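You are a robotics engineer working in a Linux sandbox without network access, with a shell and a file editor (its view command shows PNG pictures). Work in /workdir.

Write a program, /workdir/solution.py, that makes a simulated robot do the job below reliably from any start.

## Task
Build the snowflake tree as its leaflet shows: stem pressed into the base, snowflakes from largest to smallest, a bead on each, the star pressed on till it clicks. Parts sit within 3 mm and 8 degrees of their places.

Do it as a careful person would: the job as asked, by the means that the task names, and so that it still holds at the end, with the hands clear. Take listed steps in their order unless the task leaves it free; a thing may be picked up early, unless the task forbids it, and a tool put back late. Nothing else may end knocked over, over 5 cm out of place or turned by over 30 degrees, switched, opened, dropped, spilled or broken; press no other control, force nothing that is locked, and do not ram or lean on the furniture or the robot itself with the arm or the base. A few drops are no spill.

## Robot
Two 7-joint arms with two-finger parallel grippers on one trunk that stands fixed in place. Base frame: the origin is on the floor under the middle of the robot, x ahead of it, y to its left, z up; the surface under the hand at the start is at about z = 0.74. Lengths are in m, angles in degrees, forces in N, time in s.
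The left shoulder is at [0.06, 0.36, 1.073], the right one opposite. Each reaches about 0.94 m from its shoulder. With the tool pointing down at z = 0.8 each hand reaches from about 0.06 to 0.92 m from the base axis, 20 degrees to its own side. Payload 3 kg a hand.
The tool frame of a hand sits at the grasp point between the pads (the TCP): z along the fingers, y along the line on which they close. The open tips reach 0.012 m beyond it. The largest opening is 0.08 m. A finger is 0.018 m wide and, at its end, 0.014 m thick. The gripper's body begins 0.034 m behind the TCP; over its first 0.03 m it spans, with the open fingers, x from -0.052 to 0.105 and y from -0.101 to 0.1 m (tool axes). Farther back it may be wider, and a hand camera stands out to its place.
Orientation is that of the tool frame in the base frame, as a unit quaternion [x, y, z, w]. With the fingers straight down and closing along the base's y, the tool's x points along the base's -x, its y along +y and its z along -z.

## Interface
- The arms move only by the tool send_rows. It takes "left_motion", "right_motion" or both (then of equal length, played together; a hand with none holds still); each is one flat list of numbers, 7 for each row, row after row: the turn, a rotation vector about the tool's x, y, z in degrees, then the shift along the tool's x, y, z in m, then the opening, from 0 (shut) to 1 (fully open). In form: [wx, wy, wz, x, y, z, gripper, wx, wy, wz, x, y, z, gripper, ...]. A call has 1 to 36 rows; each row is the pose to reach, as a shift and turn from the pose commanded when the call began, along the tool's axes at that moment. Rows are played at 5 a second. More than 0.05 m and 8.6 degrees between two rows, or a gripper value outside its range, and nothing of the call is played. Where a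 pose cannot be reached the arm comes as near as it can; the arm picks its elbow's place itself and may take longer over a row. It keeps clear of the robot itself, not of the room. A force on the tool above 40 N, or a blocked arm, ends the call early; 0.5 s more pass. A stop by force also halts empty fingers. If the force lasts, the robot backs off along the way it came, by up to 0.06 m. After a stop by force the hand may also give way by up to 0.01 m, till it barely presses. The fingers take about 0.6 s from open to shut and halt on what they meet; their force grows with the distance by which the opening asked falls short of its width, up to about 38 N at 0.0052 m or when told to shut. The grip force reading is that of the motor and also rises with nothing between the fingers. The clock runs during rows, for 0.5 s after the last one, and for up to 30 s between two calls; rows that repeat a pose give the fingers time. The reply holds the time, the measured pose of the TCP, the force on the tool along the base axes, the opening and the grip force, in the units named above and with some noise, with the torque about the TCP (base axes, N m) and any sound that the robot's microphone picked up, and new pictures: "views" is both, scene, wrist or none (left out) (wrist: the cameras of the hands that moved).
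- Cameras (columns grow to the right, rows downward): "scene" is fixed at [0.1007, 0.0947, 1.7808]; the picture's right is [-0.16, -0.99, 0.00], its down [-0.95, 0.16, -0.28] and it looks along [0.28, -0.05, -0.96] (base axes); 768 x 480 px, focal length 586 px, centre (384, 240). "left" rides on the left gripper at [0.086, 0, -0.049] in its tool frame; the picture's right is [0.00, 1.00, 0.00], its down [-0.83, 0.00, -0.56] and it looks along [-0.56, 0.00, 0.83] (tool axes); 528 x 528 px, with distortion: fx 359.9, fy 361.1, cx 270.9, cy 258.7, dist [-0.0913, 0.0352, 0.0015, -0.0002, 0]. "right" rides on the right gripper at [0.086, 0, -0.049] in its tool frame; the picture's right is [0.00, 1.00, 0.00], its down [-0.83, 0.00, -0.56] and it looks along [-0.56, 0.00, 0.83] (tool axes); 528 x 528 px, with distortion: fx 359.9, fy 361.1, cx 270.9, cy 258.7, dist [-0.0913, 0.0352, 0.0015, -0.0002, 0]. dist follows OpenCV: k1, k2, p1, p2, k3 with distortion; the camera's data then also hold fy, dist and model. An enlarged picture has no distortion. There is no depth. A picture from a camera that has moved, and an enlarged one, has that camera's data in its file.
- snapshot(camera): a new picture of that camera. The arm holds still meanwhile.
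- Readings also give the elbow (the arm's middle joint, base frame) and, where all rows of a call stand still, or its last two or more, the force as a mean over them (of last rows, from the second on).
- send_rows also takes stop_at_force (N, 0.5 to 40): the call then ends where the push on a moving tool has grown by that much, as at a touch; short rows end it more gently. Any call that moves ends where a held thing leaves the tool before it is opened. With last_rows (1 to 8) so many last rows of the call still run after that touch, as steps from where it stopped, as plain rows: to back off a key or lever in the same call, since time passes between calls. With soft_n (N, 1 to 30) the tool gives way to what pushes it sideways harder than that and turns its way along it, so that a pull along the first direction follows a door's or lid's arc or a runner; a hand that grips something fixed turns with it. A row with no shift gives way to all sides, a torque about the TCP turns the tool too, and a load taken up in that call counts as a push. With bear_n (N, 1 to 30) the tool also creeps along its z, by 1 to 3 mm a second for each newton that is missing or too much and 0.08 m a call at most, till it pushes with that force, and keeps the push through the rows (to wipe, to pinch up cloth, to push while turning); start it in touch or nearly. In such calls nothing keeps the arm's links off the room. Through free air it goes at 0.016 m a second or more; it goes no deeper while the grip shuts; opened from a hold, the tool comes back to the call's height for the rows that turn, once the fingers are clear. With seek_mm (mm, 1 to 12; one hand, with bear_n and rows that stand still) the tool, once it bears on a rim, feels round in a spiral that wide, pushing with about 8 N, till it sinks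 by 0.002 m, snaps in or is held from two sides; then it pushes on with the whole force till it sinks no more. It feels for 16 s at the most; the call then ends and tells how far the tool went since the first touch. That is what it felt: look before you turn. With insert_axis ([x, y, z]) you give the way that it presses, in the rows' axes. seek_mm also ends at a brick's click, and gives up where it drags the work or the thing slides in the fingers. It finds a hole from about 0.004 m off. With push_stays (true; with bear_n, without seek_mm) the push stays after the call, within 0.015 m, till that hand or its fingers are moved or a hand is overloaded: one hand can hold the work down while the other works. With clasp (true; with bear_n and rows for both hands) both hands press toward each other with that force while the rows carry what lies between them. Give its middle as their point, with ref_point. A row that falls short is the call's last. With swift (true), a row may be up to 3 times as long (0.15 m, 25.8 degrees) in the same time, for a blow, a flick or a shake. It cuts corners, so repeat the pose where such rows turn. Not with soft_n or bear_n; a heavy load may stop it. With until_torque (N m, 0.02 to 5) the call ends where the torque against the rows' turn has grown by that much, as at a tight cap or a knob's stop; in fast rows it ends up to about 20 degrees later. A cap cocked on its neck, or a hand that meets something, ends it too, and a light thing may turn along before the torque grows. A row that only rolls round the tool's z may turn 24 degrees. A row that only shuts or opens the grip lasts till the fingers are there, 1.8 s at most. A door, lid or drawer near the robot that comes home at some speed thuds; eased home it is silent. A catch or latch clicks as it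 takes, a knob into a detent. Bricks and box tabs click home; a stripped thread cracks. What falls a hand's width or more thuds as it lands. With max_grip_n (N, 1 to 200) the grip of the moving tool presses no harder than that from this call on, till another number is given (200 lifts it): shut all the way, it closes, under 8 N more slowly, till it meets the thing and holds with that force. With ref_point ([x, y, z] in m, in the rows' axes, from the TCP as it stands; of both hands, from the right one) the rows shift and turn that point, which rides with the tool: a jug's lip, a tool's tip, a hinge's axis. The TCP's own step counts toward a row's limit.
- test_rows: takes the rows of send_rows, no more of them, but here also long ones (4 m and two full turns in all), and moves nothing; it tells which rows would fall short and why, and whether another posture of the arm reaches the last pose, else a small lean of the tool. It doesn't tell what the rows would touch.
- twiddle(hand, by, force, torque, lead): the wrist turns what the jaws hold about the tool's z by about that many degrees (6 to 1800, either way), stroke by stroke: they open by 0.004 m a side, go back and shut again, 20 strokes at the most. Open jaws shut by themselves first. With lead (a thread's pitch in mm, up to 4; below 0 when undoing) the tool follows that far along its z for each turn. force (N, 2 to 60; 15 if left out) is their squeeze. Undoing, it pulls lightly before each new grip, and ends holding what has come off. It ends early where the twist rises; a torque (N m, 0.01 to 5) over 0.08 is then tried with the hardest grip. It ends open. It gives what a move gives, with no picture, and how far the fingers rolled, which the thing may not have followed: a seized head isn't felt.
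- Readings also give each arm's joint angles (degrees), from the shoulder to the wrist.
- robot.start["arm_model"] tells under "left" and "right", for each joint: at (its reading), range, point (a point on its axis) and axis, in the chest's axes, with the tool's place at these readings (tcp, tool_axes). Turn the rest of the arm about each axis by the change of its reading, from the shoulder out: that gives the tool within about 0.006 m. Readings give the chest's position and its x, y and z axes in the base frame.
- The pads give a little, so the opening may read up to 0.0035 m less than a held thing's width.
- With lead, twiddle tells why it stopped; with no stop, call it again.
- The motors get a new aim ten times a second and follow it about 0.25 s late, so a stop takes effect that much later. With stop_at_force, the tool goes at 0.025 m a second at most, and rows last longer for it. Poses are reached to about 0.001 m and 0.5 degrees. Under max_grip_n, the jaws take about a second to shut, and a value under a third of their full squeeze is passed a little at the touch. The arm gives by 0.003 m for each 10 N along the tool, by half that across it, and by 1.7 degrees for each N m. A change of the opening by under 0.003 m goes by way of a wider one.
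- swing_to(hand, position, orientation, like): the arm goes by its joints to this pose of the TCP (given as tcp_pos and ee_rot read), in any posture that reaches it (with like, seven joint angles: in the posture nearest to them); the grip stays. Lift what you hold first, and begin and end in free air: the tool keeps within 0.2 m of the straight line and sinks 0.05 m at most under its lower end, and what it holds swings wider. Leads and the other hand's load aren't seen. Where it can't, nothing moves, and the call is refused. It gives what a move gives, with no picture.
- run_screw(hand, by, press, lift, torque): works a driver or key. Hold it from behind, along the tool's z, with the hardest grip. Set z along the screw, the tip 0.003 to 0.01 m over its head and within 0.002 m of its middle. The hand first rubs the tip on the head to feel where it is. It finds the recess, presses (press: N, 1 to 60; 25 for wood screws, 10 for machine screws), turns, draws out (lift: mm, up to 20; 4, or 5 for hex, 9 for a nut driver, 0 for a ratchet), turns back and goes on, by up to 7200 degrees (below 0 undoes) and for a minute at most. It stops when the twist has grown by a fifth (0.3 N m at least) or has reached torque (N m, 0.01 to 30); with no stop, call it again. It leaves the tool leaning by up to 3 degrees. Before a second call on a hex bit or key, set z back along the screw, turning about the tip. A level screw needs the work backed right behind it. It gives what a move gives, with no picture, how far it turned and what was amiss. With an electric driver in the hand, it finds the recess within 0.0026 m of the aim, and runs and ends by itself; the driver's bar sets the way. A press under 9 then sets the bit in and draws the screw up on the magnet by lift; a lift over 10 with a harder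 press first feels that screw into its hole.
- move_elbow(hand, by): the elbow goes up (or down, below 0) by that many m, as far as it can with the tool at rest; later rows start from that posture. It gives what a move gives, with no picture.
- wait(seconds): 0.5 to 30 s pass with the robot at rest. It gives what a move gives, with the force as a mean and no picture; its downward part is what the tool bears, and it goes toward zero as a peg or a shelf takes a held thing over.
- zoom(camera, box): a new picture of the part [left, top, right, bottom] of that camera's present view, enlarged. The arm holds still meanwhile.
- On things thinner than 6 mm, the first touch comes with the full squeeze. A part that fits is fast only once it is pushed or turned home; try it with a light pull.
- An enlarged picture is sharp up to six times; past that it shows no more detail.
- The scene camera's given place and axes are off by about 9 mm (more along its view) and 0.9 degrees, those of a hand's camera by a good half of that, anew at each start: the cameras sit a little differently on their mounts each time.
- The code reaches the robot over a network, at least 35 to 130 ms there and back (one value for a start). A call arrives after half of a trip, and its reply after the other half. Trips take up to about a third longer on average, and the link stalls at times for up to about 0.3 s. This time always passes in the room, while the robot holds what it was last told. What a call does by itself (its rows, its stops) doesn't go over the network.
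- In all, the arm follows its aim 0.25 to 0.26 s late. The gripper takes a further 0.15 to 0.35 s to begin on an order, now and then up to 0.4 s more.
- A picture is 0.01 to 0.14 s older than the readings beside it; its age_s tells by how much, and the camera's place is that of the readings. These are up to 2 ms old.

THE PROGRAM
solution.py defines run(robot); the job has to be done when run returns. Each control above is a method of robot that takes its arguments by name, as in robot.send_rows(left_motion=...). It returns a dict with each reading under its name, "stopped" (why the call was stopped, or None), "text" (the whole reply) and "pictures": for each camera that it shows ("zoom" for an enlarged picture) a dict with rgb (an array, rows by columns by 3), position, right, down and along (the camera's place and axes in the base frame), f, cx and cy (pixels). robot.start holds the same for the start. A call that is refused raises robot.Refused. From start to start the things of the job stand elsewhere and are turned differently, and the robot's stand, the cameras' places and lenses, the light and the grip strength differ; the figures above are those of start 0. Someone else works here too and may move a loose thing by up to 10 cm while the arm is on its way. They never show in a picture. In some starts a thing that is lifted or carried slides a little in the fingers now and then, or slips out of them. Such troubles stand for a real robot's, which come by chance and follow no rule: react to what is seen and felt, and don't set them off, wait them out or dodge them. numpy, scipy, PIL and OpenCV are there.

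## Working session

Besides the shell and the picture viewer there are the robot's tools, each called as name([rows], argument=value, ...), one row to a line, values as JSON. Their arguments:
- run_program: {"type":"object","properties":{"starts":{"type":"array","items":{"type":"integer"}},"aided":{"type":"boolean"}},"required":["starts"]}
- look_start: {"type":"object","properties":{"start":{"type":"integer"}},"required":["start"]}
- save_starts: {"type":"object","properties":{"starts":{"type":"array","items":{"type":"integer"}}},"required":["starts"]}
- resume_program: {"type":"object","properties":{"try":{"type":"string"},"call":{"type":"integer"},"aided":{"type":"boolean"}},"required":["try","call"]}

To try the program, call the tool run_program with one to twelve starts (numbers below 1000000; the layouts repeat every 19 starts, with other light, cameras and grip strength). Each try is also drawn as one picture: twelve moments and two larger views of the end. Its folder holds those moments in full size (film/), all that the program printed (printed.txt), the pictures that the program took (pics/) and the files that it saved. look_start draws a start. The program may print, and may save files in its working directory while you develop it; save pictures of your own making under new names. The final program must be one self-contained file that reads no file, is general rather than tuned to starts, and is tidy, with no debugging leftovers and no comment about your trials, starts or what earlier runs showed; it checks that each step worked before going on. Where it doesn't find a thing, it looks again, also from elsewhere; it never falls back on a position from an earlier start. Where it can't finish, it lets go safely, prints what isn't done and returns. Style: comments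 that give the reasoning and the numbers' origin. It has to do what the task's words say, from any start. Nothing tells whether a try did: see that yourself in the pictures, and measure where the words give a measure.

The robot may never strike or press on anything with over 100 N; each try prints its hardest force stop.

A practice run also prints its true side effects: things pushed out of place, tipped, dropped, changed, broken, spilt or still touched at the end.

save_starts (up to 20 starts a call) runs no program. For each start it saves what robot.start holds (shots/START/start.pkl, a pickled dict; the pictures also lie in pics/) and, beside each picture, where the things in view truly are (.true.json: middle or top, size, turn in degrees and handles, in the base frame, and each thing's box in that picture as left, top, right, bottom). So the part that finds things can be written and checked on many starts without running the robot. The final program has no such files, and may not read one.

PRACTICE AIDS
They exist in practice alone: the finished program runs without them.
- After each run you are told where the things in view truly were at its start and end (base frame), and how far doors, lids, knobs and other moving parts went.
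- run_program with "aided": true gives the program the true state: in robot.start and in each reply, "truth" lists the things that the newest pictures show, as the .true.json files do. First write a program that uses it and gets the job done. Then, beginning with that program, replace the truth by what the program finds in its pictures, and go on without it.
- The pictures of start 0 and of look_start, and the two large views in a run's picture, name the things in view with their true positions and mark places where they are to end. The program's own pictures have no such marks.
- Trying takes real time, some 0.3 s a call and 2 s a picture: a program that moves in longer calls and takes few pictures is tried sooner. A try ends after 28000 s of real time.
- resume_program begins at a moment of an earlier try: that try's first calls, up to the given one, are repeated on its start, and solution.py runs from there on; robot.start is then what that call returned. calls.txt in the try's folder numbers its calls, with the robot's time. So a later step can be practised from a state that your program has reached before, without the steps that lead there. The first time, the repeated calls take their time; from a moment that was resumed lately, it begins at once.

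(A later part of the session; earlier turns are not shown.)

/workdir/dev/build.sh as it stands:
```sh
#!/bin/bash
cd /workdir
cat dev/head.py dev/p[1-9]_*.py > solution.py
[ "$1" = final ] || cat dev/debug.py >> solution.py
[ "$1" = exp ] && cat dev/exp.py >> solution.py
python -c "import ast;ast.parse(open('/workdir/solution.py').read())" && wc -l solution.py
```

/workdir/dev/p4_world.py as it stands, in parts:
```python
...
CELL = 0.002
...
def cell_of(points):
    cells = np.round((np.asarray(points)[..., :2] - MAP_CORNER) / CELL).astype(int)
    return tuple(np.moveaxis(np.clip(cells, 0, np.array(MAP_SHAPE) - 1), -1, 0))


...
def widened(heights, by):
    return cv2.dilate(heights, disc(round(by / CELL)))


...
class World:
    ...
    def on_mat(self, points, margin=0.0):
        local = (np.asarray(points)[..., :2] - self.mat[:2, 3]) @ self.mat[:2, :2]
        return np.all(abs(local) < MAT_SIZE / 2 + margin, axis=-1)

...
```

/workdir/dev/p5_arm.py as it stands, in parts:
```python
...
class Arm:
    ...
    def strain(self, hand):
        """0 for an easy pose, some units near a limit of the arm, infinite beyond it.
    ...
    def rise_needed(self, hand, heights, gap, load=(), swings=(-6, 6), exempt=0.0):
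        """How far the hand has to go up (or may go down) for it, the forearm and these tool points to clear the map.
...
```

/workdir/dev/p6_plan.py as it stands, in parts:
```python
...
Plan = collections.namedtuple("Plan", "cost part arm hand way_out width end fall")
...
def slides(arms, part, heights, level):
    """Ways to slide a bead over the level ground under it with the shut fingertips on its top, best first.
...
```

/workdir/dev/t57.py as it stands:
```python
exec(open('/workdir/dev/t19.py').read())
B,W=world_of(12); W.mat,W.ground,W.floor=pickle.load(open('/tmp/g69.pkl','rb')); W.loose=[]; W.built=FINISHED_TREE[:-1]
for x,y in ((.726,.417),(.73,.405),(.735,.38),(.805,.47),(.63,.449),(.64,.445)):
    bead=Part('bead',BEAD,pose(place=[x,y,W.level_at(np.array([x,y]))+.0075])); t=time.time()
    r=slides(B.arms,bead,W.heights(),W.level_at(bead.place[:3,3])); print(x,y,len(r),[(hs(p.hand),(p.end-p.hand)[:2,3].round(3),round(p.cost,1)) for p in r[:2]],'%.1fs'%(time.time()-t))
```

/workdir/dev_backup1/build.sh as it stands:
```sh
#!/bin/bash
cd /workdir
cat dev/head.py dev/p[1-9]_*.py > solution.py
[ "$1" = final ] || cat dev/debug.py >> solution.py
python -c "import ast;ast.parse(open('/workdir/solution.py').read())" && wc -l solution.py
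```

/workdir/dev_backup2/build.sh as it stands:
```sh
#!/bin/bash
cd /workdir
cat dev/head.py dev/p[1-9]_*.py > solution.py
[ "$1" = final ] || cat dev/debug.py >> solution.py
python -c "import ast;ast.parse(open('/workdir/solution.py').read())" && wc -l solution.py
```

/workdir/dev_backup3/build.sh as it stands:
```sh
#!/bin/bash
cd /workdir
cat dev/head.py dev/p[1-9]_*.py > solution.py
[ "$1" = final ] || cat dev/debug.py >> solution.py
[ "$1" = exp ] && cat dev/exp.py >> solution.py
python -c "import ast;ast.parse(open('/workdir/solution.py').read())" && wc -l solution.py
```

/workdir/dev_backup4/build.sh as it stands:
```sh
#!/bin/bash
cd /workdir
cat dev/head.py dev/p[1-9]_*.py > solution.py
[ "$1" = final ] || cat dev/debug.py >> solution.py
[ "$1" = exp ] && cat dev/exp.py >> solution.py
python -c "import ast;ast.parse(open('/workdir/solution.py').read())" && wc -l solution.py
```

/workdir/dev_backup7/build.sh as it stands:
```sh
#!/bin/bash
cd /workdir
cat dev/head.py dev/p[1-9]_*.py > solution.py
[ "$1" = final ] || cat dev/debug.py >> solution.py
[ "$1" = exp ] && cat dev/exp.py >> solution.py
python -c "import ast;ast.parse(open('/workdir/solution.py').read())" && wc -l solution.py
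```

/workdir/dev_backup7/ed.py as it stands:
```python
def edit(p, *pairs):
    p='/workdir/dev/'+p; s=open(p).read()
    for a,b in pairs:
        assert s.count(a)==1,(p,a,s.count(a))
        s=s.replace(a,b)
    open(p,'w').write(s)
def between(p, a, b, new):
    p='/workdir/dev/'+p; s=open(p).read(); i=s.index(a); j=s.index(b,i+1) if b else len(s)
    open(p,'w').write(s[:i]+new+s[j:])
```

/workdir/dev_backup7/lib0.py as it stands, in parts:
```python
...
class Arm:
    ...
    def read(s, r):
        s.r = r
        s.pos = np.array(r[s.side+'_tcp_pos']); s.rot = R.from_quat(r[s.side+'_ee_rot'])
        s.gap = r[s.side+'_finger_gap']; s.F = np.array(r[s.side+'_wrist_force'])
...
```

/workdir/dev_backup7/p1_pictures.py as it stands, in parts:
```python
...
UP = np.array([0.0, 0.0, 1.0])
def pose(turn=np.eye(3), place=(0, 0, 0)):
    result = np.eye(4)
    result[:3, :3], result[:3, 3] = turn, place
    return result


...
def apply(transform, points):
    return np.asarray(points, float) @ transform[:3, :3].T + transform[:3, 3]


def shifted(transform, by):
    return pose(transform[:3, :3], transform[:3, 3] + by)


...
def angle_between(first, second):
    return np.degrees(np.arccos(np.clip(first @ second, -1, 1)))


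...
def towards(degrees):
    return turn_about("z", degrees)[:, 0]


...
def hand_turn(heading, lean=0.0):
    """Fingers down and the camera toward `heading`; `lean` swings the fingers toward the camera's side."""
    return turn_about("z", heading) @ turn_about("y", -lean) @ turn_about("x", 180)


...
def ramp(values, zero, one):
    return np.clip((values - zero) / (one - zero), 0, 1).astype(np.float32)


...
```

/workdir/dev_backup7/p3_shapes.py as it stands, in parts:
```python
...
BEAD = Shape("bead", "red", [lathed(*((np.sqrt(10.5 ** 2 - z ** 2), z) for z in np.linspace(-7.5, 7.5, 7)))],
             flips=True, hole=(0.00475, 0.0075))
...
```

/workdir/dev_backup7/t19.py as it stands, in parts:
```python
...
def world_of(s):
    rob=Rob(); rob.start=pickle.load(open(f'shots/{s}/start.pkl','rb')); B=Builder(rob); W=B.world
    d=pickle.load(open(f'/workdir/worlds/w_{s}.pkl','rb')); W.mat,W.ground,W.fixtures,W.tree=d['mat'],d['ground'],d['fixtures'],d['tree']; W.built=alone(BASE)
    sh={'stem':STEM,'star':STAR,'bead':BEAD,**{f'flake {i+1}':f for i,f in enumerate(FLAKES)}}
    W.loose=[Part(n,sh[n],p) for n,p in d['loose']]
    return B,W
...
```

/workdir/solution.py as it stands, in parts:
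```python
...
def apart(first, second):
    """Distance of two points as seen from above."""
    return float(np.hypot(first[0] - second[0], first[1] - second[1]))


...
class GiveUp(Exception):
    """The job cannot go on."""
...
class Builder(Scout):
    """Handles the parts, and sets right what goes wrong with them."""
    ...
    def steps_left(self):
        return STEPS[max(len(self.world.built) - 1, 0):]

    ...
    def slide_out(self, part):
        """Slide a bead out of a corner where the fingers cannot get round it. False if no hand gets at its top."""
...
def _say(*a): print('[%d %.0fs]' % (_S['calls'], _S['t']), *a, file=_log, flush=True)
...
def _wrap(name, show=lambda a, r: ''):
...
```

```bash
cd /workdir; grep -n "def hand_turn" -A6 dev/p1_pictures.py; grep -n "^BEAD\|def bead" -A8 dev/p3_shapes.py | head -40; cat dev/p7_scout.py
```

```text
72:def hand_turn(heading, lean=0.0):
73-    """Fingers down and the camera toward `heading`; `lean` swings the fingers toward the camera's side."""
74-    return turn_about("z", heading) @ turn_about("y", -lean) @ turn_about("x", 180)
75-
76-
77-def sample(image, pixels, how=cv2.INTER_LINEAR):
78-    """The image's values at an array of (column, row) places."""
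72:BEAD = Shape("bead", "red", [lathed(*((np.sqrt(10.5 ** 2 - z ** 2), z) for z in np.linspace(-7.5, 7.5, 7)))],
73-             flips=True, hole=(0.00475, 0.0075))
74-BASE = Shape("base", "white", [lathed((50, -22), (50, -3), (47, 0))], hole=(0.004, 0.0))
75-# The stem's origin is the shoulder under its collar; the pin below it goes into the base.
76-STEM = Shape("stem", "wood", bare_stem(-0.015).pieces + [lathed((12, 0), (11, 24))])
77-# The collar is as brown as the mat, but stands out while it is held over the white base.
78-STEM_OVER_BASE = [(bare_stem(0.024), np.eye(4)), (Shape("stem", "tinted", STEM.pieces[1:]), np.eye(4))]
79-STAR = star_shape()
80-MAT = Shape("mat", "mat", [plate(itertools.product(*np.outer(MAT_SIZE, (-0.5, 0.5))), MAT_THICKNESS)
# ------------------------------------------------------------------ looking

# Each hand's views for calibration and survey: aim from the mat's middle (y toward the hand's side), distance,
# heading and lean. Steep and slanting views from opposite sides tell the mat's height from the camera's
# seat; no heading is along the grid, whose thin lines drop out along rows of pixels.
SURVEY = [((0.0, 0.14), 0.40, 200, 25), ((0.0, 0.16), 0.44, 240, -5), ((0.03, 0.16), 0.44, 155, -5),
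          ((0.0, 0.08), 0.44, 110, -5), ((0.0, 0.20), 0.38, 65, 34), ((0.02, 0.10), 0.37, 20, 34)]


def framing(shape, place):
    """Points that an enlarged picture has to hold to show the part with a margin."""
    return apply(place, shape.corners * 1.15)


class Scout:
    """Both arms and what they know of the table. One arm works at a time, and the other is parked."""

    def __init__(self, robot):
        readings = dict(robot.start)
        self.sounds = []  # of catches that took or came loose since the last part was picked up
        self.arms = [Arm(robot, side, readings, self.sounds) for side in ("left", "right")]
        self.world = World()
        self.parked = set()
        self.unfound = []  # names and shapes of the parts whose place is not known

    def other(self, arm):
        return self.arms[arm is self.arms[0]]

    def nearer(self, spot):
        """The nearer arm, unless only the other has an empty hand."""
        return min(self.arms, key=lambda arm: (arm.load is not None, apart(arm.shoulder, spot)))

    def viewpoint(self, arm, aim, distance, heading, lean):
        """The hand pose that has `aim` in the middle of the picture, moved toward easy reach if need be."""
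        hand = pose(hand_turn(heading, lean))
        camera = hand @ arm.mount
        hand = shifted(hand, aim - distance * camera[:3, 2] - camera[:3, 3])
        easy = unit((arm.shoulder + [0.45, 0, 0] - hand[:3, 3]) * [1, 1, 0])
        return min((shifted(hand, easy * moved) for moved in np.arange(0, 0.25, 0.02)),
                   key=lambda moved: max(arm.strain(moved), 5))

    def view_from(self, arm, aim, distance, heading, lean):
        """A list of the one view taken from there, or an empty one if the hand cannot get there."""
        hand = self.viewpoint(arm, aim, distance, heading, lean)
        if self.world.mat is not None:
            room = widened(self.world.heights(), 0.02)
            hand = shifted(hand, UP * max(0.0, arm.rise_needed(hand, room, arm.gap) + 0.03))
        if arm.strain(hand) > 5 or not self.reaches(arm, hand):
            return []
        self.go(arm, hand)
        return [arm.look()]

    def park(self, arm):
        """Out of the other hand's way, with the camera looking at the tree's top from the side."""
        if arm not in self.parked:
            aim = np.array([0.6, 0, 0.95]) if self.world.tree is None else self.world.tree[:3, 3] + UP * 0.15
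            sight = aim - (arm.shoulder + [0.33, 0.15 * arm.sign, 0.02])
            lean = angle_between(unit(sight), -UP) - 34  # the camera looks 34 degrees off the fingers
            arm.travel(self.viewpoint(arm, aim, np.linalg.norm(sight), bearing(-sight), -lean), self.world.heights())
            if arm.wound_up and not arm.load:
                arm.unwind()
            self.parked.add(arm)

    def call_up(self, arm):
        """Park the other arm, and this one too if it has to be unwound."""
        self.park(self.other(arm))
        if arm.wound_up and not arm.load:
            self.park(arm)

    def reaches(self, arm, *poses):
        self.call_up(arm)
        return arm.reaches(*poses)

    def go(self, arm, hand, above=0.0):
        """Go to that height above a pose, with the forearm so placed that the hand can go on down to it."""
        self.call_up(arm)
        self.parked.discard(arm)
        arm.travel(shifted(hand, UP * above), self.world.heights(), above)

    def survey(self):
        """Find the mat, calibrate both cameras on it, map the ground and find the parts."""
        world, views = self.world, []
        height = TABLE_GUESS + MAT_THICKNESS
        for ahead, aside in ((0.58, 0.15), (0.45, 0.3), (0.72, 0.2), (0.6, 0.0)):
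            for arm in self.arms:
                for view in self.view_from(arm, np.array([ahead, aside * arm.sign, height]), 0.52, 180, 15):
                    view.learn_cast()
                    views.append(view)
            mat = find_mat(views, height) if views else None
            if mat is not None:
                break
        else:
            raise GiveUp("the mat was not found")
        results = []
        for arm in reversed(self.arms):
            own = []
            for turn in (0, 12):  # a second round, turned a little, if the grid does not fit
                for (ahead, aside), distance, heading, lean in SURVEY:
                    own += self.view_from(arm, apply(mat, [ahead, aside * arm.sign, 0]), distance,
                                          (heading + turn) * arm.sign, lean)
                *result, share = calibrate(own[::-1] if turn else own, arm.lens)
                if share > 0.7:
                    break
            else:
                raise GiveUp(f"the {arm.side} camera could not be calibrated")
            arm.lens.doubt = 0.0008
            results.append(result)
            views += own
        height, turn = np.mean(results, axis=0)
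        mat = pose(turn_about("z", wrapped(turn, 90)), [*mat[:2, 3], height])
        for reach in (0.02, 0.005):  # it was first seen through uncalibrated cameras
            mat = world.mat = fit(alone(MAT), mat, views, [0.01, 0.01, 0.1, 20, 20, 0.01], reach=reach)[0]
        world.ground, world.floor = map_ground(views, world.mat)
        self.unfound = ([("base", BASE), ("stem", STEM), ("star", STAR)] + [("bead", BEAD)] * 7
                        + [(f"flake {level + 1}", flake) for level, flake in enumerate(FLAKES)])
        self.find_in(views, world.on_mat(CELL_PLACES, 0.15))
        self.sweep()
        if self.unfound:
            raise GiveUp("these were not found: " + ", ".join(name for name, _ in self.unfound))
        for part in world.loose:
            world.note_fixture(part)

    def find_in(self, views, area, support=0.0):
        """Look for the unfound parts in these views, within an area of the map."""
        world = self.world
        for name, shape in dict.fromkeys(self.unfound if views else ()):
            free = area & (world.floor < world.mat[2, 3] + 0.03)
            for part in world.loose:
                if part.shape.colour == shape.colour:
                    free &= ~within(part.place[:3, 3], 0.015)
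            if world.tree is not None:
                free &= ~within(world.tree[:3, 3], 0.012)
            wanted = self.unfound.count((name, shape))
            for place in find_all(shape, views, world, free, wanted, support) if free.any() else ():
                self.unfound.remove((name, shape))
                if shape is BASE:
                    world.tree = pose(world.mat[:3, :3], [*place[:2, 3], world.mat[2, 3] - BASE.bottom])
                    world.built = alone(BASE)
                else:
                    world.loose.append(Part(name, shape, place))

    def look_round(self, spot, distance):
        """Views of a spot from up to four sides."""
        arm = self.nearer(spot)
        aim = np.array([spot[0], spot[1], self.world.mat[2, 3]])
        return [view for heading, lean in ((230, 10), (160, 10), (90, 15), (30, 34))
                for view in self.view_from(arm, aim, distance, heading * arm.sign, lean)]

    def miss_knocked(self, views, spot):
        """A part that falls may knock others away: those near the spot that are not in their places are unfound."""
        world = self.world
        for part in world.loose:
            if apart(part.place[:3, 3], spot) < 0.12:
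                heights = world.blinds(part)
                clear = [view for view in views if view.shows(view.project(part.place[:3, 3]))
                         and in_sight(apply(part.place, part.shape.corners), view.eye, heights).mean() > 0.7]
                place, quality = fit(alone(part.shape), part.place, clear, [3, 3, 5, 2, 2, 1], heights=heights)
                if clear and (quality < GOOD_FIT or difference(place, part.place)[0] > 0.004):
                    self.lose(part)

    def lose(self, part):
        self.world.forget(part)
        self.unfound.append((part.name, part.shape))

    def search(self, views, area):
        """Look for the unfound parts on the ground, and then on top of other things."""
        self.find_in(views, area)
        world = self.world
        tops = np.where(world.ground < world.mat[2, 3] + 0.03, world.heights() - world.mat[2, 3], 0)
        for support in np.arange(0.015, STEM.top, 0.015):
            that_high = widened((abs(tops - support) < 0.01).astype(np.uint8), 0.02) > 0
            self.find_in(views, area & that_high, support)

    def sweep(self):
        """Look for the unfound parts over the whole mat and the table round it."""
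        for ahead, aside in ((0, 0.2), (0, -0.2), (0.15, 0), (-0.12, 0), (0, 0.45), (0, -0.45)):
            if self.unfound:
                spot = apply(self.world.mat, [ahead, aside, 0])
                self.search(self.look_round(spot, 0.40), within(spot, 0.32))

    def find_tree_again(self):
        """The base lies loose, so someone may have moved it, with all that is on it."""
        world = self.world
        top, seat = self.tree_top()[-1]
        area = within(world.tree[:3, 3], 0.13)
        known = world.fixtures.copy()
        world.fixtures[within(world.tree[:3, 3], 0.16)] = world.tree[2, 3] + STEM.top  # it may be anywhere in there
        try:
            views = self.look_round(world.tree[:3, 3], 0.38)
        finally:
            world.fixtures = known
        support = 0.0 if top is BASE else seat[2, 3] - BASE.bottom - 0.008
        fits = [fit(self.tree_top(), pose(world.tree[:3, :3], [*seed[:2, 3], world.tree[2, 3]]), views,
                    [0.01, 0.01, 8, 5, 5, 0.3], spins(10, 20, 30) if top.step else ())
                for seed in sightings(top, views, world, area, 4, support)]
        place, quality = max(fits, key=lambda entry: entry[1], default=(None, 0.0))
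        if quality < FAINT_FIT:
            raise Mishap("the tree is not found again")
        turn = turn_about("z", bearing(place[:3, 0]) - bearing(world.tree[:3, 0]))
        world.built = [(shape, pose(turn) @ seat if shape.step else seat) for shape, seat in world.built]
        world.tree[:2, 3], world.sway = place[:2, 3], np.zeros(3)

    def look_at(self, arm, part):
        """A list of one enlarged view of a loose part, or an empty one if other things hide two thirds of it."""
        in_view = in_sight(apply(part.place, part.shape.corners), arm.eye_at(arm.hand), self.world.blinds(part))
        return [arm.look(framing(part.shape, part.place))] if in_view.mean() > 0.33 else []

    def refit(self, part, place, views, turn, shift, reach):
        """Fit a loose part to one view, which tells little about height and tilt, or a shift along a lying stem."""
        along = 0.4 if part.shape is STEM and place[2, 2] < 0.9 else shift
        pivot = pose(turn_about("z", bearing(place[:3, 2])), place[:3, 3])
        return fit(alone(part.shape), place, views, [1, 1, turn, along, shift, 0.3], (), pivot, reach,
                   self.world.blinds(part))

    def inspect(self, arm, part):
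        """Refine the part's place from where the hand is; returns how far it was off (m, degrees)."""
        world, shape, before = self.world, part.shape, part.place
        place, views = before, self.look_at(arm, part)
        if views and shape is BEAD:  # the way its axis points is plain only from near by
            place, _ = fit(alone(shape), place, views, [8, 8, 8, 5, 5, 1.5], tilts(20, 45, 70, 90),
                           reach=0.008, heights=world.blinds(part))
            place = world.grounded(shape, world.rested(shape, shape.upright(place)), views[0].eye)
        if views:
            place, quality = self.refit(part, place, views, 8, 5, 0.008)
            if quality < GOOD_FIT:
                raise Mishap("it is not where it was seen")
            part.place = world.rested(shape, shape.like(before, place))
        return difference(before, part.place)

    def is_still_there(self, arm, part):
        """A last look with the fingers round the part, where it is shaded and may be half hidden."""
        views = self.look_at(arm, part)
        place, quality = self.refit(part, part.place, views, 3, 2, 0.005)
        return not views or (quality > FAINT_FIT and difference(place, part.place)[0] < 0.0035)

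    def watch(self, arm, points):
        """The parked camera's view of what this arm is doing."""
        view = self.other(arm).look(points)
        arm.hide_in(view, HAND_BOXES)
        return view

    def inspect_load(self, arm, views):
        """Refine how the part lies in the fingers; returns how far it was off (m, degrees)."""
        load, shape = arm.load, arm.load.shape
        guess = arm.hand @ load.placing
        # It turns most easily about the line between the pads. Each step of the search moves its far end by 8 mm.
        pivot = pose(arm.hand[:3, :3], guess[:3, 3] if shape is BEAD else apply(arm.hand, UP * PAD_MIDDLE))
        lever = np.linalg.norm(apply(guess, shape.corners) - pivot[:3, 3], axis=1).max()
        step = min(11.0, np.degrees(0.008 / lever))
        turns = [np.multiply(axis, way * step) for axis in ((0, 1, 0), (0, 2, 0), (1, 0, 0), (0, 0, 1), (0, 3, 0))
                 for way in (1, -1)]
        along_pads, reach = (1.5, 0.006) if shape is BEAD else (2.5, 0.008)
        place, quality = fit(STEM_OVER_BASE if shape is STEM else alone(shape), guess, views,
                             [4, 8, 4, along_pads, 1, 1.5], turns, pivot, reach)
        if quality < GOOD_FIT:
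            raise Mishap("it cannot be made out in the fingers")
        load.placing = np.linalg.inv(arm.hand) @ shape.like(guess, place)
        hide(shape.pieces, place, views)
        return difference(guess, arm.hand @ load.placing)

    def tree_top(self):
        """What shows of the tree from above: the star or the stem's free end, and the last flake or the base."""
        built = self.world.built
        widest = [entry for entry in built if entry[0].kind in ("base", "flake")][-1]
        if len(built) == 1 or built[-1][0] is STAR:
            return [widest] if len(built) == 1 else [built[-1], widest]
        return alone(bare_stem(max([0.024] + [seat[2, 3] + shape.top for shape, seat in built[2:]]))) + [widest]

    def inspect_tree(self, views):
        """Refine where the empty base stands, or later how the stem sways. False if the tree is not there."""
        world = self.world
        empty = len(world.built) == 1
        place, quality = fit(self.tree_top(), world.swayed_tree, views,
                             [0.01, 0.01, 0.01, 3, 3, 0.3] if empty else [0.5, 0.5, 0.1, 0.5, 0.5, 0.8])
        if quality < (GOOD_FIT if empty else FAINT_FIT):
            return False
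        if empty:
            world.tree[:2, 3] = place[:2, 3]
        else:
            world.sway = (apply(place, UP * STEM.top) - world.tree[:3, 3]) * [1, 1, 0]
        return True

    def inspect_finished(self):
        """Measure how the finished tree leans and how star and flakes are turned; each hides some of the next."""
        world = self.world
        arm, ahead = self.nearer(world.tree[:3, 3]), bearing(world.tree[:3, 0])
        # From above the lean shows best, and from 45 degrees the lower flakes.
        views = [view for height, distance, heading, lean in ((0.19, 0.22, 180, 15), (0.09, 0.28, 205, -11))
                 for view in self.view_from(arm, apply(world.tree, UP * height), distance,
                                            ahead + heading * arm.sign, lean)]
        views.append(self.watch(arm, np.vstack([framing(shape, world.tree @ seat) for shape, seat in world.built[2:]])))
        for index, (shape, seat) in reversed(list(enumerate(world.built))[2:]):
            place = world.swayed_tree @ seat
            if shape.step:
                place, quality = fit(alone(shape), place, views, [1, 1, 8, *[3 if shape is STAR else 1.5] * 2, 1.5],
                                     spins(10, 20, 30))
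                if quality < (GOOD_FIT if shape is STAR else FAINT_FIT):
                    raise Mishap(f"a {shape.kind} is not seen on the finished tree")
                world.built[index] = shape, pose(turn_about("z", bearing(place[:3, 0]) - ahead), seat[:3, 3])
            if shape is STAR:
                world.sway = (place - world.tree)[:3, 3] * [1, 1, 0] * STEM.top / seat[2, 3]
            hide(shape.pieces, place, views, 1)
```

```bash
cd /workdir; cat > /tmp/e.py <<'E'
exec(open('dev/ed.py').read())
between('p6_plan.py','def slides(',None,'''def slides(arms, part, heights, level):
    """Ways to slide a bead over the level ground under it with the shut fingertips on its top, best first.

    A bead is easy to grip with 3 cm of bare ground round it, and nothing tall within the palm's 11 cm.
    """
    start, room = part.place[:3, 3], widened(heights, 0.003)
    bare, open_air = (ndimage.distance_transform_edt(area) * CELL
                      for area in (abs(heights - level) < 0.001, heights < level + 0.03))
    top = np.append(start[:2], apply(part.place, BEAD.corners)[:, 2].max())
    # Leaning fingers press with their lowest edge.
    hands = [(lean, pose(hand_turn(heading, lean), top) @ pose(place=[0.009 * np.sign(lean), 0, -0.012]))
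             for lean in (0, 12, 24, 30) for heading in range(0, 360, 15)]
    found = []
    for arm, (lean, hand) in itertools.product(arms, hands):
        if arm.strain(hand) == np.inf or arm.rise_needed(hand, room, 0.0) > 0:
            continue
        for length, direction in itertools.product((0.025, 0.05, 0.075), range(0, 360, 15)):
            way = towards(direction) * length
            cells = cell_of(np.linspace(start, start + way, 20))
            end = shifted(hand, way)
            if (bare[cells].min() >= min(BEAD.radius, bare[cells][0])
                    and all(arm.rise_needed(shifted(hand, way * share), room, 0.0) <= 0 for share in (0.5, 1))):
                cost = (max(arm.strain(hand), arm.strain(end)) + lean / 12 + 30 * length
                        + 10 * ramp(bare[cells][-1], 0.03, 0.01) + 20 * ramp(open_air[cells][-1], 0.11, 0.03))
                found.append(Plan(cost, part, arm, hand, UP, 0.0, end, 0.0))
    return sorted(found, key=lambda plan: plan.cost)


''')
E
python /tmp/e.py; tail -5 dev/p6_plan.py | cat -A | cut -c1-60; dev/build.sh; python dev/t57.py
```

```text
                        + 10 * ramp(bare[cells][-1], 0.03, 0
                found.append(Plan(cost, part, arm, hand, UP,
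    return sorted(found, key=lambda plan: plan.cost)$
$
$
2283 solution.py
0.726 0.417 159 [('[0.726 0.423 0.768] h90 t12', array([ 0.019, -0.072]), np.float32(5.7)), ('[0.726 0.423 0.768] h90 t12', array([ 0.037, -0.065]), np.float32(5.8))] 1.0s
0.73 0.405 291 [('[0.732 0.411 0.768] h75 t12', array([ 0.037, -0.065]), np.float32(3.2)), ('[0.73  0.411 0.768] h90 t12', array([ 0.037, -0.065]), np.float32(3.2))] 1.7s
0.735 0.38 682 [('[0.735 0.38  0.766] h-120 t0', array([ 0.025, -0.043]), np.float32(1.5)), ('[0.735 0.38  0.766] h-120 t0', array([ 0.035, -0.035]), np.float32(2.0))] 3.7s
0.805 0.47 0 [] 0.2s
0.63 0.449 83 [('[0.632 0.452 0.769] h60 t24', array([-0.072,  0.019]), np.float32(12.8)), ('[0.631 0.451 0.769] h60 t30', array([-0.072,  0.019]), np.float32(12.9))] 0.8s
0.64 0.445 47 [('[0.642 0.448 0.769] h60 t24', array([-0.072,  0.019]), np.float32(15.0)), ('[0.641 0.447 0.769] h60 t30', array([-0.072,  0.019]), np.float32(15.1))] 0.6s
```

```bash
cd /workdir; cat > dev/t59.py <<'E'
exec(open('/workdir/dev/t19.py').read())
for s in range(19):
    try: B,W=world_of(s)
    except Exception as e: print(s,e); continue
    loc=[(apply(np.linalg.inv(W.mat),p.place[:3,3])*1e3).round().astype(int).tolist()+[round(angle_between(p.place[:3,2],UP))] for p in W.loose if p.shape is BEAD and not W.on_mat(p.place[:3,3])]
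    print(s,W.mat[:2,3].round(3),loc)
E
python dev/t59.py; cat dev/debug.py | head -80
```

```text
0 [0.45  0.021] []
1 [ 0.649 -0.13 ] [[-11, -399, -5, 0], [-189, -23, -5, 0], [201, -4, -3, 16]]
2 [ 0.6  -0.03] [[-188, 195, -5, 0], [178, 274, -4, 0]]
3 [0.699 0.02 ] [[-185, -44, -5, 0], [-175, 119, -5, 0]]
4 [0.6   0.021] []
5 [0.499 0.019] [[-180, -41, -4, 0]]
6 [ 0.65 -0.03] [[-185, -105, -5, 0], [179, 252, -5, 0], [189, 185, -1, 24]]
7 [ 0.65  -0.029] [[-192, -245, -4, 0], [203, 173, -5, 0], [-19, -395, -4, 14], [-176, -186, -2, 53]]
8 [ 0.55 -0.08] [[-185, -122, -5, 0]]
9 [ 0.651 -0.08 ] [[-199, -226, -4, 0], [-182, -175, -4, 0], [174, -59, 0, 63]]
10 [0.55  0.019] [[-182, -266, -5, 0], [-182, -171, -5, 0], [-188, 87, -5, 0], [-201, -103, -5, 0]]
11 [Errno 2] No such file or directory: '/workdir/worlds/w_11.pkl'
12 [0.55  0.071] [[81, 378, -5, 0], [-179, 70, -5, 0], [-193, -121, -4, 0], [202, 277, -3, 13]]
13 [ 0.55  -0.129] [[-189, 37, -5, 0], [-201, -44, -5, 0]]
14 [ 0.499 -0.03 ] [[-175, 99, -5, 0]]
15 [0.451 0.02 ] [[-183, 235, -5, 0], [-56, 371, -5, 0]]
16 [ 0.649 -0.08 ] [[30, 376, -5, 0]]
17 [Errno 2] No such file or directory: '/workdir/worlds/w_17.pkl'
18 [0.449 0.07 ] [[-186, 71, -5, 0], [-22, 387, -4, 0], [-179, -75, -5, 0], [-176, -26, -5, 0]]


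# ======================= DEBUG HARNESS (not in the final file)
import time as _time, traceback as _tb, pickle as _pk
np.set_printoptions(precision=4, suppress=True, linewidth=170)
_log = open('log.txt', 'w'); _S = {'n': 0, 'calls': 0, 'truth': [], 't': 0, 'pics': 0, 'quiet': False}
def _say(*a): print('[%d %.0fs]' % (_S['calls'], _S['t']), *a, file=_log, flush=True)
_vinit = View.__init__
def _keep(self, picture, lens):
    _vinit(self, picture, lens); rgb = np.ascontiguousarray(picture['rgb'])
    if 'dist' in picture: rgb = cv2.undistort(rgb, np.array([[self.focal[0],0,self.centre[0]],[0,self.focal[1],self.centre[1]],[0,0,1]]), np.asarray(picture['dist'],float))
    self.rgb = rgb; self.call = _S['calls']
View.__init__ = _keep
def _draw(view, items, text):
    im = view.rgb[..., ::-1].copy(); im[view.hidden > 0] = im[view.hidden > 0]*.7+np.array([70,0,0])
    for shape, place in items:
        for P, _, _ in contours(shape, place, view):
            for p in view.project(apply(place, P)) if len(P) else []:
                if abs(p).max() < 3000: cv2.circle(im, (int(p[0]*16), int(p[1]*16)), 14, (255,255,0), -1, cv2.LINE_AA, 4)
    cv2.putText(im, text, (3, 520), 0, .6, (0,255,255), 2); return im
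def _truth(shape, place):
    c = place[:3,3] + place[:3,2]*{'stem': .0775, 'star': -.005}.get(shape.kind, 0)
    T = [t for t in _S['truth'] if shape.kind in t['name'] and (shape.kind != 'flake' or abs(max(t['size'])-2*shape.radius) < .004)]
    if not T: return ''
    t = min(T, key=lambda t: np.linalg.norm(t['centre']-c))
    return 'ERR %s yaw %.1f truetilt %s' % (((c-t['centre'])*1e3).round(1), wrapped(bearing(place[:3,0])-t['yaw'], shape.step or 1e-9), t['tilt'])
_fit = fit
def fit(group, guess, views, doubt, turns=(), pivot=None, reach=0.005, heights=None):
    place, q = _fit(group, guess, views, doubt, turns, pivot, reach, heights)
    if not _S['quiet']:
        import sys; f = sys._getframe(1); who = f.f_code.co_name
        if who == 'refit': who = f.f_back.f_code.co_name
        _S['n'] += 1
        _say('  fit%03d' % _S['n'], who, group[0][0].kind, 'q %.2f' % q, 'd', ((place[:3,3]-guess[:3,3])*1e3).round(1), '%.1f deg' % difference(place, guess)[1], 'tilt %.1f' % angle_between(place[:3,2], UP), _truth(group[0][0], place))
        if views and (_S['truth'] or q < .6):
            _pk.dump(dict(who=who, kind=group[0][0].kind, radius=group[0][0].radius, guess=guess, place=place, doubt=doubt, pivot=pivot, reach=reach, truth=_S['truth'],
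                views=[dict(jpg=cv2.imencode('.png', v.rgb)[1], frame=v.frame, focal=v.focal, centre=v.centre, cast=v.lens.cast, hidden=np.packbits(v.hidden)) for v in views]), open('d%03d.pkl' % _S['n'], 'wb'))
        for i, v in enumerate(views[:2]):
            cv2.imwrite('f%03d%s.jpg' % (_S['n'], 'b'*i), _draw(v, [(s, place@seat) for s, seat in group], '%s c%d q%.2f' % (who, v.call, q)), [1, 85])
    return place, q
_find_all = find_all
def find_all(shape, views, world, area, wanted, support=0.0):
    _S['quiet'] = True; r = _find_all(shape, views, world, area, wanted, support); _S['quiet'] = False
    for p in r: _say('  found', shape.kind, p[:3,3], 'tilt %.0f' % angle_between(p[:3,2], UP), _truth(shape, p))
    if len(r) < wanted: _say('  MISSING', shape.kind, wanted-len(r), support)
    return r
_calibrate = calibrate
def calibrate(views, lens):
    r = _calibrate(views, lens); _say('calib', len(views), np.array(r), views[0].lens.seat[:3,3]*1e3, views[0].lens.cast); return r
def _wrap(name, show=lambda a, r: ''):
    f = getattr(Builder, name)
    def g(self, *a, **k):
        if name not in ('choose', 'bring', 'check_seat'): _say(name, [n for n,_,_ in self.steps_left[:1]])
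        t = _time.process_time()
        try: r = f(self, *a, **k)
        except Mishap as e: _say('MISHAP in', name, e); raise
        s = show(a, r)
        if s: _say(' ', name, s, 'cpu %.1f' % (_time.process_time()-t))
        return r
    setattr(Builder, name, g)
def _hs(h): return '%s head %.0f tilt %.0f' % (h[:3,3].round(3), heading_of(h), angle_between(h[:3,2], -UP))
_wrap('choose', lambda a, r: 'NONE' if r is None else '%s %s %s cost %.1f fall %.3f' % (r.part.name, r.arm.side, _hs(r.hand), r.cost, r.fall))
_wrap('bring', lambda a, r: '%s fall %.3f' % (_hs(r[0]), r[1]))
for _n in ('pick', 'thread', 'press_home', 'set_aside', 'look_round', 'put_down', 'straighten', 'turn_flake', 'find_tree_again', 'move_tree', 'sweep'): _wrap(_n)
_wrap('check_seat', lambda a, r: str(r))
_it = Builder.inspect_tree
def _itree(self, views):
    r = _it(self, views); _say('  tree', r, self.world.tree[:2,3], 'sway', (self.world.sway[:2]*1e3).round(1)); return r
Builder.inspect_tree = _itree
_travel = Arm.travel
def _tr(self, end, heights, then_down=0.0):
    try: _travel(self, end, heights, then_down)
    finally: _say('  travel', self.side, _hs(end), 'J', np.round(self.readings[self.side+'_joint angles']).astype(int), 'model roll %.0f bend %.0f' % self.posture(self.hand)[2:])
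Arm.travel = _tr
_survey = Builder.survey
def _sv(self):
    _survey(self); H = self.world.heights()
    cv2.imwrite('heights.png', cv2.applyColorMap((np.sqrt(np.clip((H-.735)/.3,0,1))*255).astype(np.uint8), cv2.COLORMAP_TURBO)[::-1,::-1][:550])
Builder.survey = _sv
class _Spy:
```

```bash
cd /workdir; cat > dev/exp2.py <<'E'

# ======================= EXPERIMENT: a bead slid into the pocket first (not in the final file)
_sv2 = Builder.survey
def _survey2(self):
    global slides
    _sv2(self); w = self.world
    if w.mat[1,3] > .05:
        _S['goal'] = apply(w.mat, [.08, .38, 0]); return
    goal = apply(w.mat, [.18, .335, 0])
    for _ in range(3):
        bead = min((p for p in w.loose if p.shape is BEAD), key=lambda p: apart(p.place[:3,3], goal))
        goal[0] = min(bead.place[0,3] + .001, w.mat[0,3] + .182)
        if goal[1] - bead.place[1,3] < .02: break
        real = slides
        def fake(arms, part, heights, level):
            top = np.append(part.place[:2,3], apply(part.place, BEAD.corners)[:, 2].max())
            lean = 0 if goal[1] - top[1] > .055 else 12
            hand = pose(hand_turn(90, lean), top) @ pose(place=[0.009*np.sign(lean), 0, -0.012])
            way = (goal - top)*[1,1,0]
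            if not lean: way[1] -= .03
            return [Plan(0, part, arms[0], hand, UP, 0, shifted(hand, way), 0)]
        slides = fake; _say('PUT', bead.place[:3,3], 'to', goal); self.slide_out(bead); slides = real
    _S['goal'] = goal
Builder.survey = _survey2
_po = Builder.put_on
def _put_on(self):
    if len(self.world.built) > 3: raise GiveUp('experiment over')
    w = self.world; others = []
    if self.steps_left[0][1] is BEAD:
        others = sorted((p for p in w.loose if p.shape is BEAD), key=lambda p: apart(p.place[:3,3], _S['goal']))[1:]
    ch = Builder.choose
    Builder.choose = lambda s, parts, t: ch(s, [p for p in parts if p not in others], t)
    w.loose.sort(key=lambda p: p in others)
    try: _po(self)
    finally: Builder.choose = ch
Builder.put_on = _put_on
Builder.make_room = lambda s: None
Builder.move_tree_off = lambda s, p: False
_wrap('slide_out', lambda a, r: '%s' % r)
E
dev/build.sh; cat dev/exp2.py >> solution.py
```

```text
2283 solution.py
```

run_program(starts=[2,6,21,69], aided=true)

```text
start 2: the program ran to its end; ended at 387 s after 224 calls; force stops 0; side effects: none; picture: runs/032_start2/film.png
truly, at the start (base frame, m): huge green snowflake middle [0.685, 0.25, 0.766], turned -90.0 degrees; red wooden bead middle [0.778, 0.244, 0.747], turned 43.0 degrees; large white snowflake middle [0.69, -0.305, 0.766], turned -67.0 degrees; red wooden bead middle [0.45, 0.013, 0.759], turned 151.0 degrees; large green snowflake middle [0.54, 0.24, 0.766], turned -44.0 degrees; red wooden bead middle [0.442, -0.204, 0.759], turned 137.0 degrees; medium white snowflake middle [0.55, -0.3, 0.766], turned -21.0 degrees; red wooden bead middle [0.531, 0.008, 0.759], turned -172.0 degrees; medium green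 snowflake middle [0.7, 0.115, 0.766], turned 2.0 degrees; red wooden bead middle [0.53, 0.075, 0.759], turned -81.0 degrees; small white snowflake middle [0.705, -0.175, 0.766], turned 25.0 degrees; red wooden bead middle [0.412, 0.165, 0.747], turned -88.0 degrees; small green snowflake middle [0.59, 0.12, 0.766], turned 48.0 degrees; red wooden bead middle [0.734, -0.021, 0.759], turned -86.0 degrees; tree stem middle [0.6, -0.18, 0.845], turned -90.0 degrees; gold star topper middle [0.485, -0.225, 0.783], turned -90.0 degrees
truly, at the end (base frame, m): huge green snowflake middle [0.64, -0.03, 0.8], turned -90.0 degrees; red wooden bead middle [0.64, -0.029, 0.81], turned 40.0 degrees; large white snowflake middle [0.69, -0.305, 0.766], turned -67.0 degrees; red wooden bead middle [0.45, 0.013, 0.759], turned 151.0 degrees; large green snowflake middle [0.54, 0.24, 0.766], turned -44.0 degrees; red wooden bead middle [0.442, -0.204, 0.759], turned 137.0 degrees; medium white snowflake middle [0.55, -0.3, 0.766], turned -21.0 degrees; red wooden bead middle [0.531, 0.008, 0.759], turned -172.0 degrees; medium green snowflake middle [0.7, 0.115, 0.766], turned 2.0 degrees; red wooden bead middle [0.53, 0.075, 0.759], turned -82.0 degrees; small white snowflake middle [0.705, -0.175, 0.766], turned 25.0 degrees; red wooden bead middle [0.412, 0.165, 0.747], turned -88.0 degrees; small green snowflake middle [0.59, 0.12, 0.766], turned 48.0 degrees; red wooden bead middle [0.734, -0.021, 0.759], turned -86.0 degrees; tree stem middle [0.64, -0.03, 0.852], turned -91.0 degrees; gold star topper middle [0.485, -0.225, 0.783], turned -90.0 degrees
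Stopped, because experiment over. Not done: flake 2, bead 2, flake 3, bead 3, flake 4, bead 4, flake 5, bead 5, flake 6, bead 6, flake 7, bead 7, star.

start 6: the program ran to its end; ended at 432 s after 252 calls; force stops 0; side effects: none; picture: runs/032_start6/film.png
truly, at the start (base frame, m): huge green snowflake middle [0.735, 0.25, 0.766], turned -90.0 degrees; red wooden bead middle [0.839, 0.156, 0.75], turned -13.0 degrees; large white snowflake middle [0.74, -0.305, 0.766], turned -67.0 degrees; red wooden bead middle [0.499, 0.019, 0.759], turned -7.0 degrees; large green snowflake middle [0.59, 0.24, 0.766], turned -44.0 degrees; red wooden bead middle [0.829, 0.222, 0.747], turned 164.0 degrees; medium white snowflake middle [0.6, -0.3, 0.766], turned -21.0 degrees; red wooden bead middle [0.465, -0.135, 0.747], turned 69.0 degrees; medium green snowflake middle [0.75, 0.115, 0.766], turned 2.0 degrees; red wooden bead middle [0.648, -0.144, 0.759], turned 93.0 degrees; small white snowflake middle [0.755, -0.175, 0.766], turned 25.0 degrees; red wooden bead middle [0.611, 0.054, 0.759], turned 7.0 degrees; small green snowflake middle [0.64, 0.12, 0.766], turned 48.0 degrees; red wooden bead middle [0.679, 0.056, 0.759], turned 167.0 degrees; tree stem middle [0.65, -0.18, 0.845], turned -90.0 degrees; gold star topper middle [0.535, -0.225, 0.783], turned -90.0 degrees
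truly, at the end (base frame, m): huge green snowflake middle [0.69, -0.03, 0.8], turned -88.0 degrees; red wooden bead middle [0.839, 0.156, 0.75], turned -13.0 degrees; large white snowflake middle [0.74, -0.305, 0.766], turned -67.0 degrees; red wooden bead middle [0.499, 0.019, 0.759], turned -7.0 degrees; large green snowflake middle [0.59, 0.24, 0.766], turned -44.0 degrees; red wooden bead middle [0.91, 0.193, 0.747], turned 159.0 degrees; medium white snowflake middle [0.6, -0.3, 0.766], turned -21.0 degrees; red wooden bead middle [0.465, -0.135, 0.747], turned 69.0 degrees; medium green snowflake middle [0.75, 0.115, 0.766], turned 2.0 degrees; red wooden bead middle [0.648, -0.144, 0.759], turned 93.0 degrees; small white snowflake middle [0.755, -0.175, 0.766], turned 25.0 degrees; red wooden bead middle [0.611, 0.054, 0.759], turned 7.0 degrees; small green snowflake middle [0.64, 0.12, 0.766], turned 48.0 degrees; red wooden bead middle [0.679, 0.056, 0.759], turned 167.0 degrees; tree stem middle [0.69, -0.029, 0.852], turned -84.0 degrees; gold star topper middle [0.535, -0.225, 0.783], turned -90.0 degrees
bead 1: no hand gets at it as it seems to lie
bead 1: no hand gets at it as it seems to lie
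bead 1: no hand gets at it as it seems to lie
bead 1: no hand gets at it as it seems to lie
bead 1: no hand gets at it as it seems to lie
bead 1: no hand gets at it as it seems to lie
bead 1: no hand gets at it as it seems to lie
bead 1: no hand gets at it as it seems to lie
bead 1: no hand gets at it as it seems to lie
bead 1: no hand gets at it as it seems to lie
Stopped, because bead 1 would not go on. Not done: bead 1, flake 2, bead 2, flake 3, bead 3, flake 4, bead 4, flake 5, bead 5, flake 6, bead 6, flake 7, bead 7, star.

start 21: the program ran to its end; ended at 535 s after 298 calls; force stops 0; side effects: none; picture: runs/032_start21/film.png
truly, at the start (base frame, m): huge green snowflake middle [0.685, 0.25, 0.766], turned -90.0 degrees; red wooden bead middle [0.778, 0.244, 0.747], turned 43.0 degrees; large white snowflake middle [0.69, -0.305, 0.766], turned -67.0 degrees; red wooden bead middle [0.45, 0.013, 0.759], turned 151.0 degrees; large green snowflake middle [0.54, 0.24, 0.766], turned -44.0 degrees; red wooden bead middle [0.442, -0.204, 0.759], turned 137.0 degrees; medium white snowflake middle [0.55, -0.3, 0.766], turned -21.0 degrees; red wooden bead middle [0.531, 0.008, 0.759], turned -172.0 degrees; medium green snowflake middle [0.7, 0.115, 0.766], turned 2.0 degrees; red wooden bead middle [0.53, 0.075, 0.759], turned -81.0 degrees; small white snowflake middle [0.705, -0.175, 0.766], turned 25.0 degrees; red wooden bead middle [0.412, 0.165, 0.747], turned -88.0 degrees; small green snowflake middle [0.59, 0.12, 0.766], turned 48.0 degrees; red wooden bead middle [0.734, -0.021, 0.759], turned -86.0 degrees; tree stem middle [0.6, -0.18, 0.845], turned -90.0 degrees; gold star topper middle [0.485, -0.225, 0.783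], turned -90.0 degrees
truly, at the end (base frame, m): huge green snowflake middle [0.641, -0.03, 0.8], turned -90.0 degrees; red wooden bead middle [0.64, -0.029, 0.81], turned -121.0 degrees; large white snowflake middle [0.69, -0.305, 0.766], turned -67.0 degrees; red wooden bead middle [0.45, 0.013, 0.759], turned 151.0 degrees; large green snowflake middle [0.54, 0.24, 0.766], turned -44.0 degrees; red wooden bead middle [0.442, -0.204, 0.759], turned 137.0 degrees; medium white snowflake middle [0.55, -0.3, 0.766], turned -21.0 degrees; red wooden bead middle [0.531, 0.008, 0.759], turned -172.0 degrees; medium green snowflake middle [0.7, 0.115, 0.766], turned 2.0 degrees; red wooden bead middle [0.53, 0.075, 0.759], turned -81.0 degrees; small white snowflake middle [0.705, -0.175, 0.766], turned 25.0 degrees; red wooden bead middle [0.412, 0.165, 0.747], turned -88.0 degrees; small green snowflake middle [0.59, 0.12, 0.766], turned 48.0 degrees; red wooden bead middle [0.734, -0.021, 0.759], turned -86.0 degrees; tree stem middle [0.64, -0.029, 0.852], turned -89.0 degrees; gold star topper middle [0.485, -0.225, 0.783], turned -90.0 degrees
truly, parts that move: red mailer right inner wall turns from 90 (shut) to 0 (open) degrees: 0 at the start, 0 to 0 on the way, 0 at the end
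bead: it is not seen in its seat
Stopped, because experiment over. Not done: flake 2, bead 2, flake 3, bead 3, flake 4, bead 4, flake 5, bead 5, flake 6, bead 6, flake 7, bead 7, star.

start 69: the program ran to its end; ended at 278 s after 151 calls; force stops 0; side effects: none; picture: runs/032_start69/film.png
truly, at the start (base frame, m): huge green snowflake middle [0.635, 0.35, 0.766], turned -90.0 degrees; red wooden bead middle [0.752, 0.347, 0.747], turned -31.0 degrees; large white snowflake middle [0.64, -0.205, 0.766], turned -67.0 degrees; red wooden bead middle [0.63, 0.449, 0.747], turned -157.0 degrees; large green snowflake middle [0.49, 0.34, 0.766], turned -44.0 degrees; red wooden bead middle [0.713, 0.185, 0.759], turned 8.0 degrees; medium white snowflake middle [0.5, -0.2, 0.766], turned -21.0 degrees; red wooden bead middle [0.497, -0.081, 0.759], turned -101.0 degrees; medium green snowflake middle [0.65, 0.215, 0.766], turned 2.0 degrees; red wooden bead middle [0.357, -0.051, 0.747], turned -157.0 degrees; small white snowflake middle [0.655, -0.075, 0.766], turned 25.0 degrees; red wooden bead middle [0.405, 0.197, 0.759], turned -135.0 degrees; small green snowflake middle [0.54, 0.22, 0.766], turned 48.0 degrees; red wooden bead middle [0.372, 0.139, 0.747], turned 6.0 degrees; tree stem middle [0.55, -0.08, 0.845], turned -90.0 degrees; gold star topper middle [0.435, -0.125, 0.783], turned -90.0 degrees
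truly, at the end (base frame, m): huge green snowflake middle [0.59, 0.07, 0.8], turned -90.0 degrees; red wooden bead middle [0.752, 0.347, 0.747], turned -31.0 degrees; large white snowflake middle [0.64, -0.205, 0.766], turned -67.0 degrees; red wooden bead middle [0.59, 0.07, 0.81], turned -162.0 degrees; large green snowflake middle [0.49, 0.34, 0.766], turned -44.0 degrees; red wooden bead middle [0.713, 0.185, 0.759], turned 8.0 degrees; medium white snowflake middle [0.5, -0.2, 0.766], turned -21.0 degrees; red wooden bead middle [0.497, -0.081, 0.759], turned -101.0 degrees; medium green snowflake middle [0.65, 0.215, 0.766], turned 2.0 degrees; red wooden bead middle [0.357, -0.051, 0.747], turned -157.0 degrees; small white snowflake middle [0.655, -0.075, 0.766], turned 25.0 degrees; red wooden bead middle [0.405, 0.197, 0.759], turned -135.0 degrees; small green snowflake middle [0.54, 0.22, 0.766], turned 48.0 degrees; red wooden bead middle [0.372, 0.139, 0.747], turned 6.0 degrees; tree stem middle [0.59, 0.069, 0.852], turned -90.0 degrees; gold star topper middle [0.435, -0.125, 0.783], turned -90.0 degrees
Stopped, because experiment over. Not done: flake 2, bead 2, flake 3, bead 3, flake 4, bead 4, flake 5, bead 5, flake 6, bead 6, flake 7, bead 7, star.
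```

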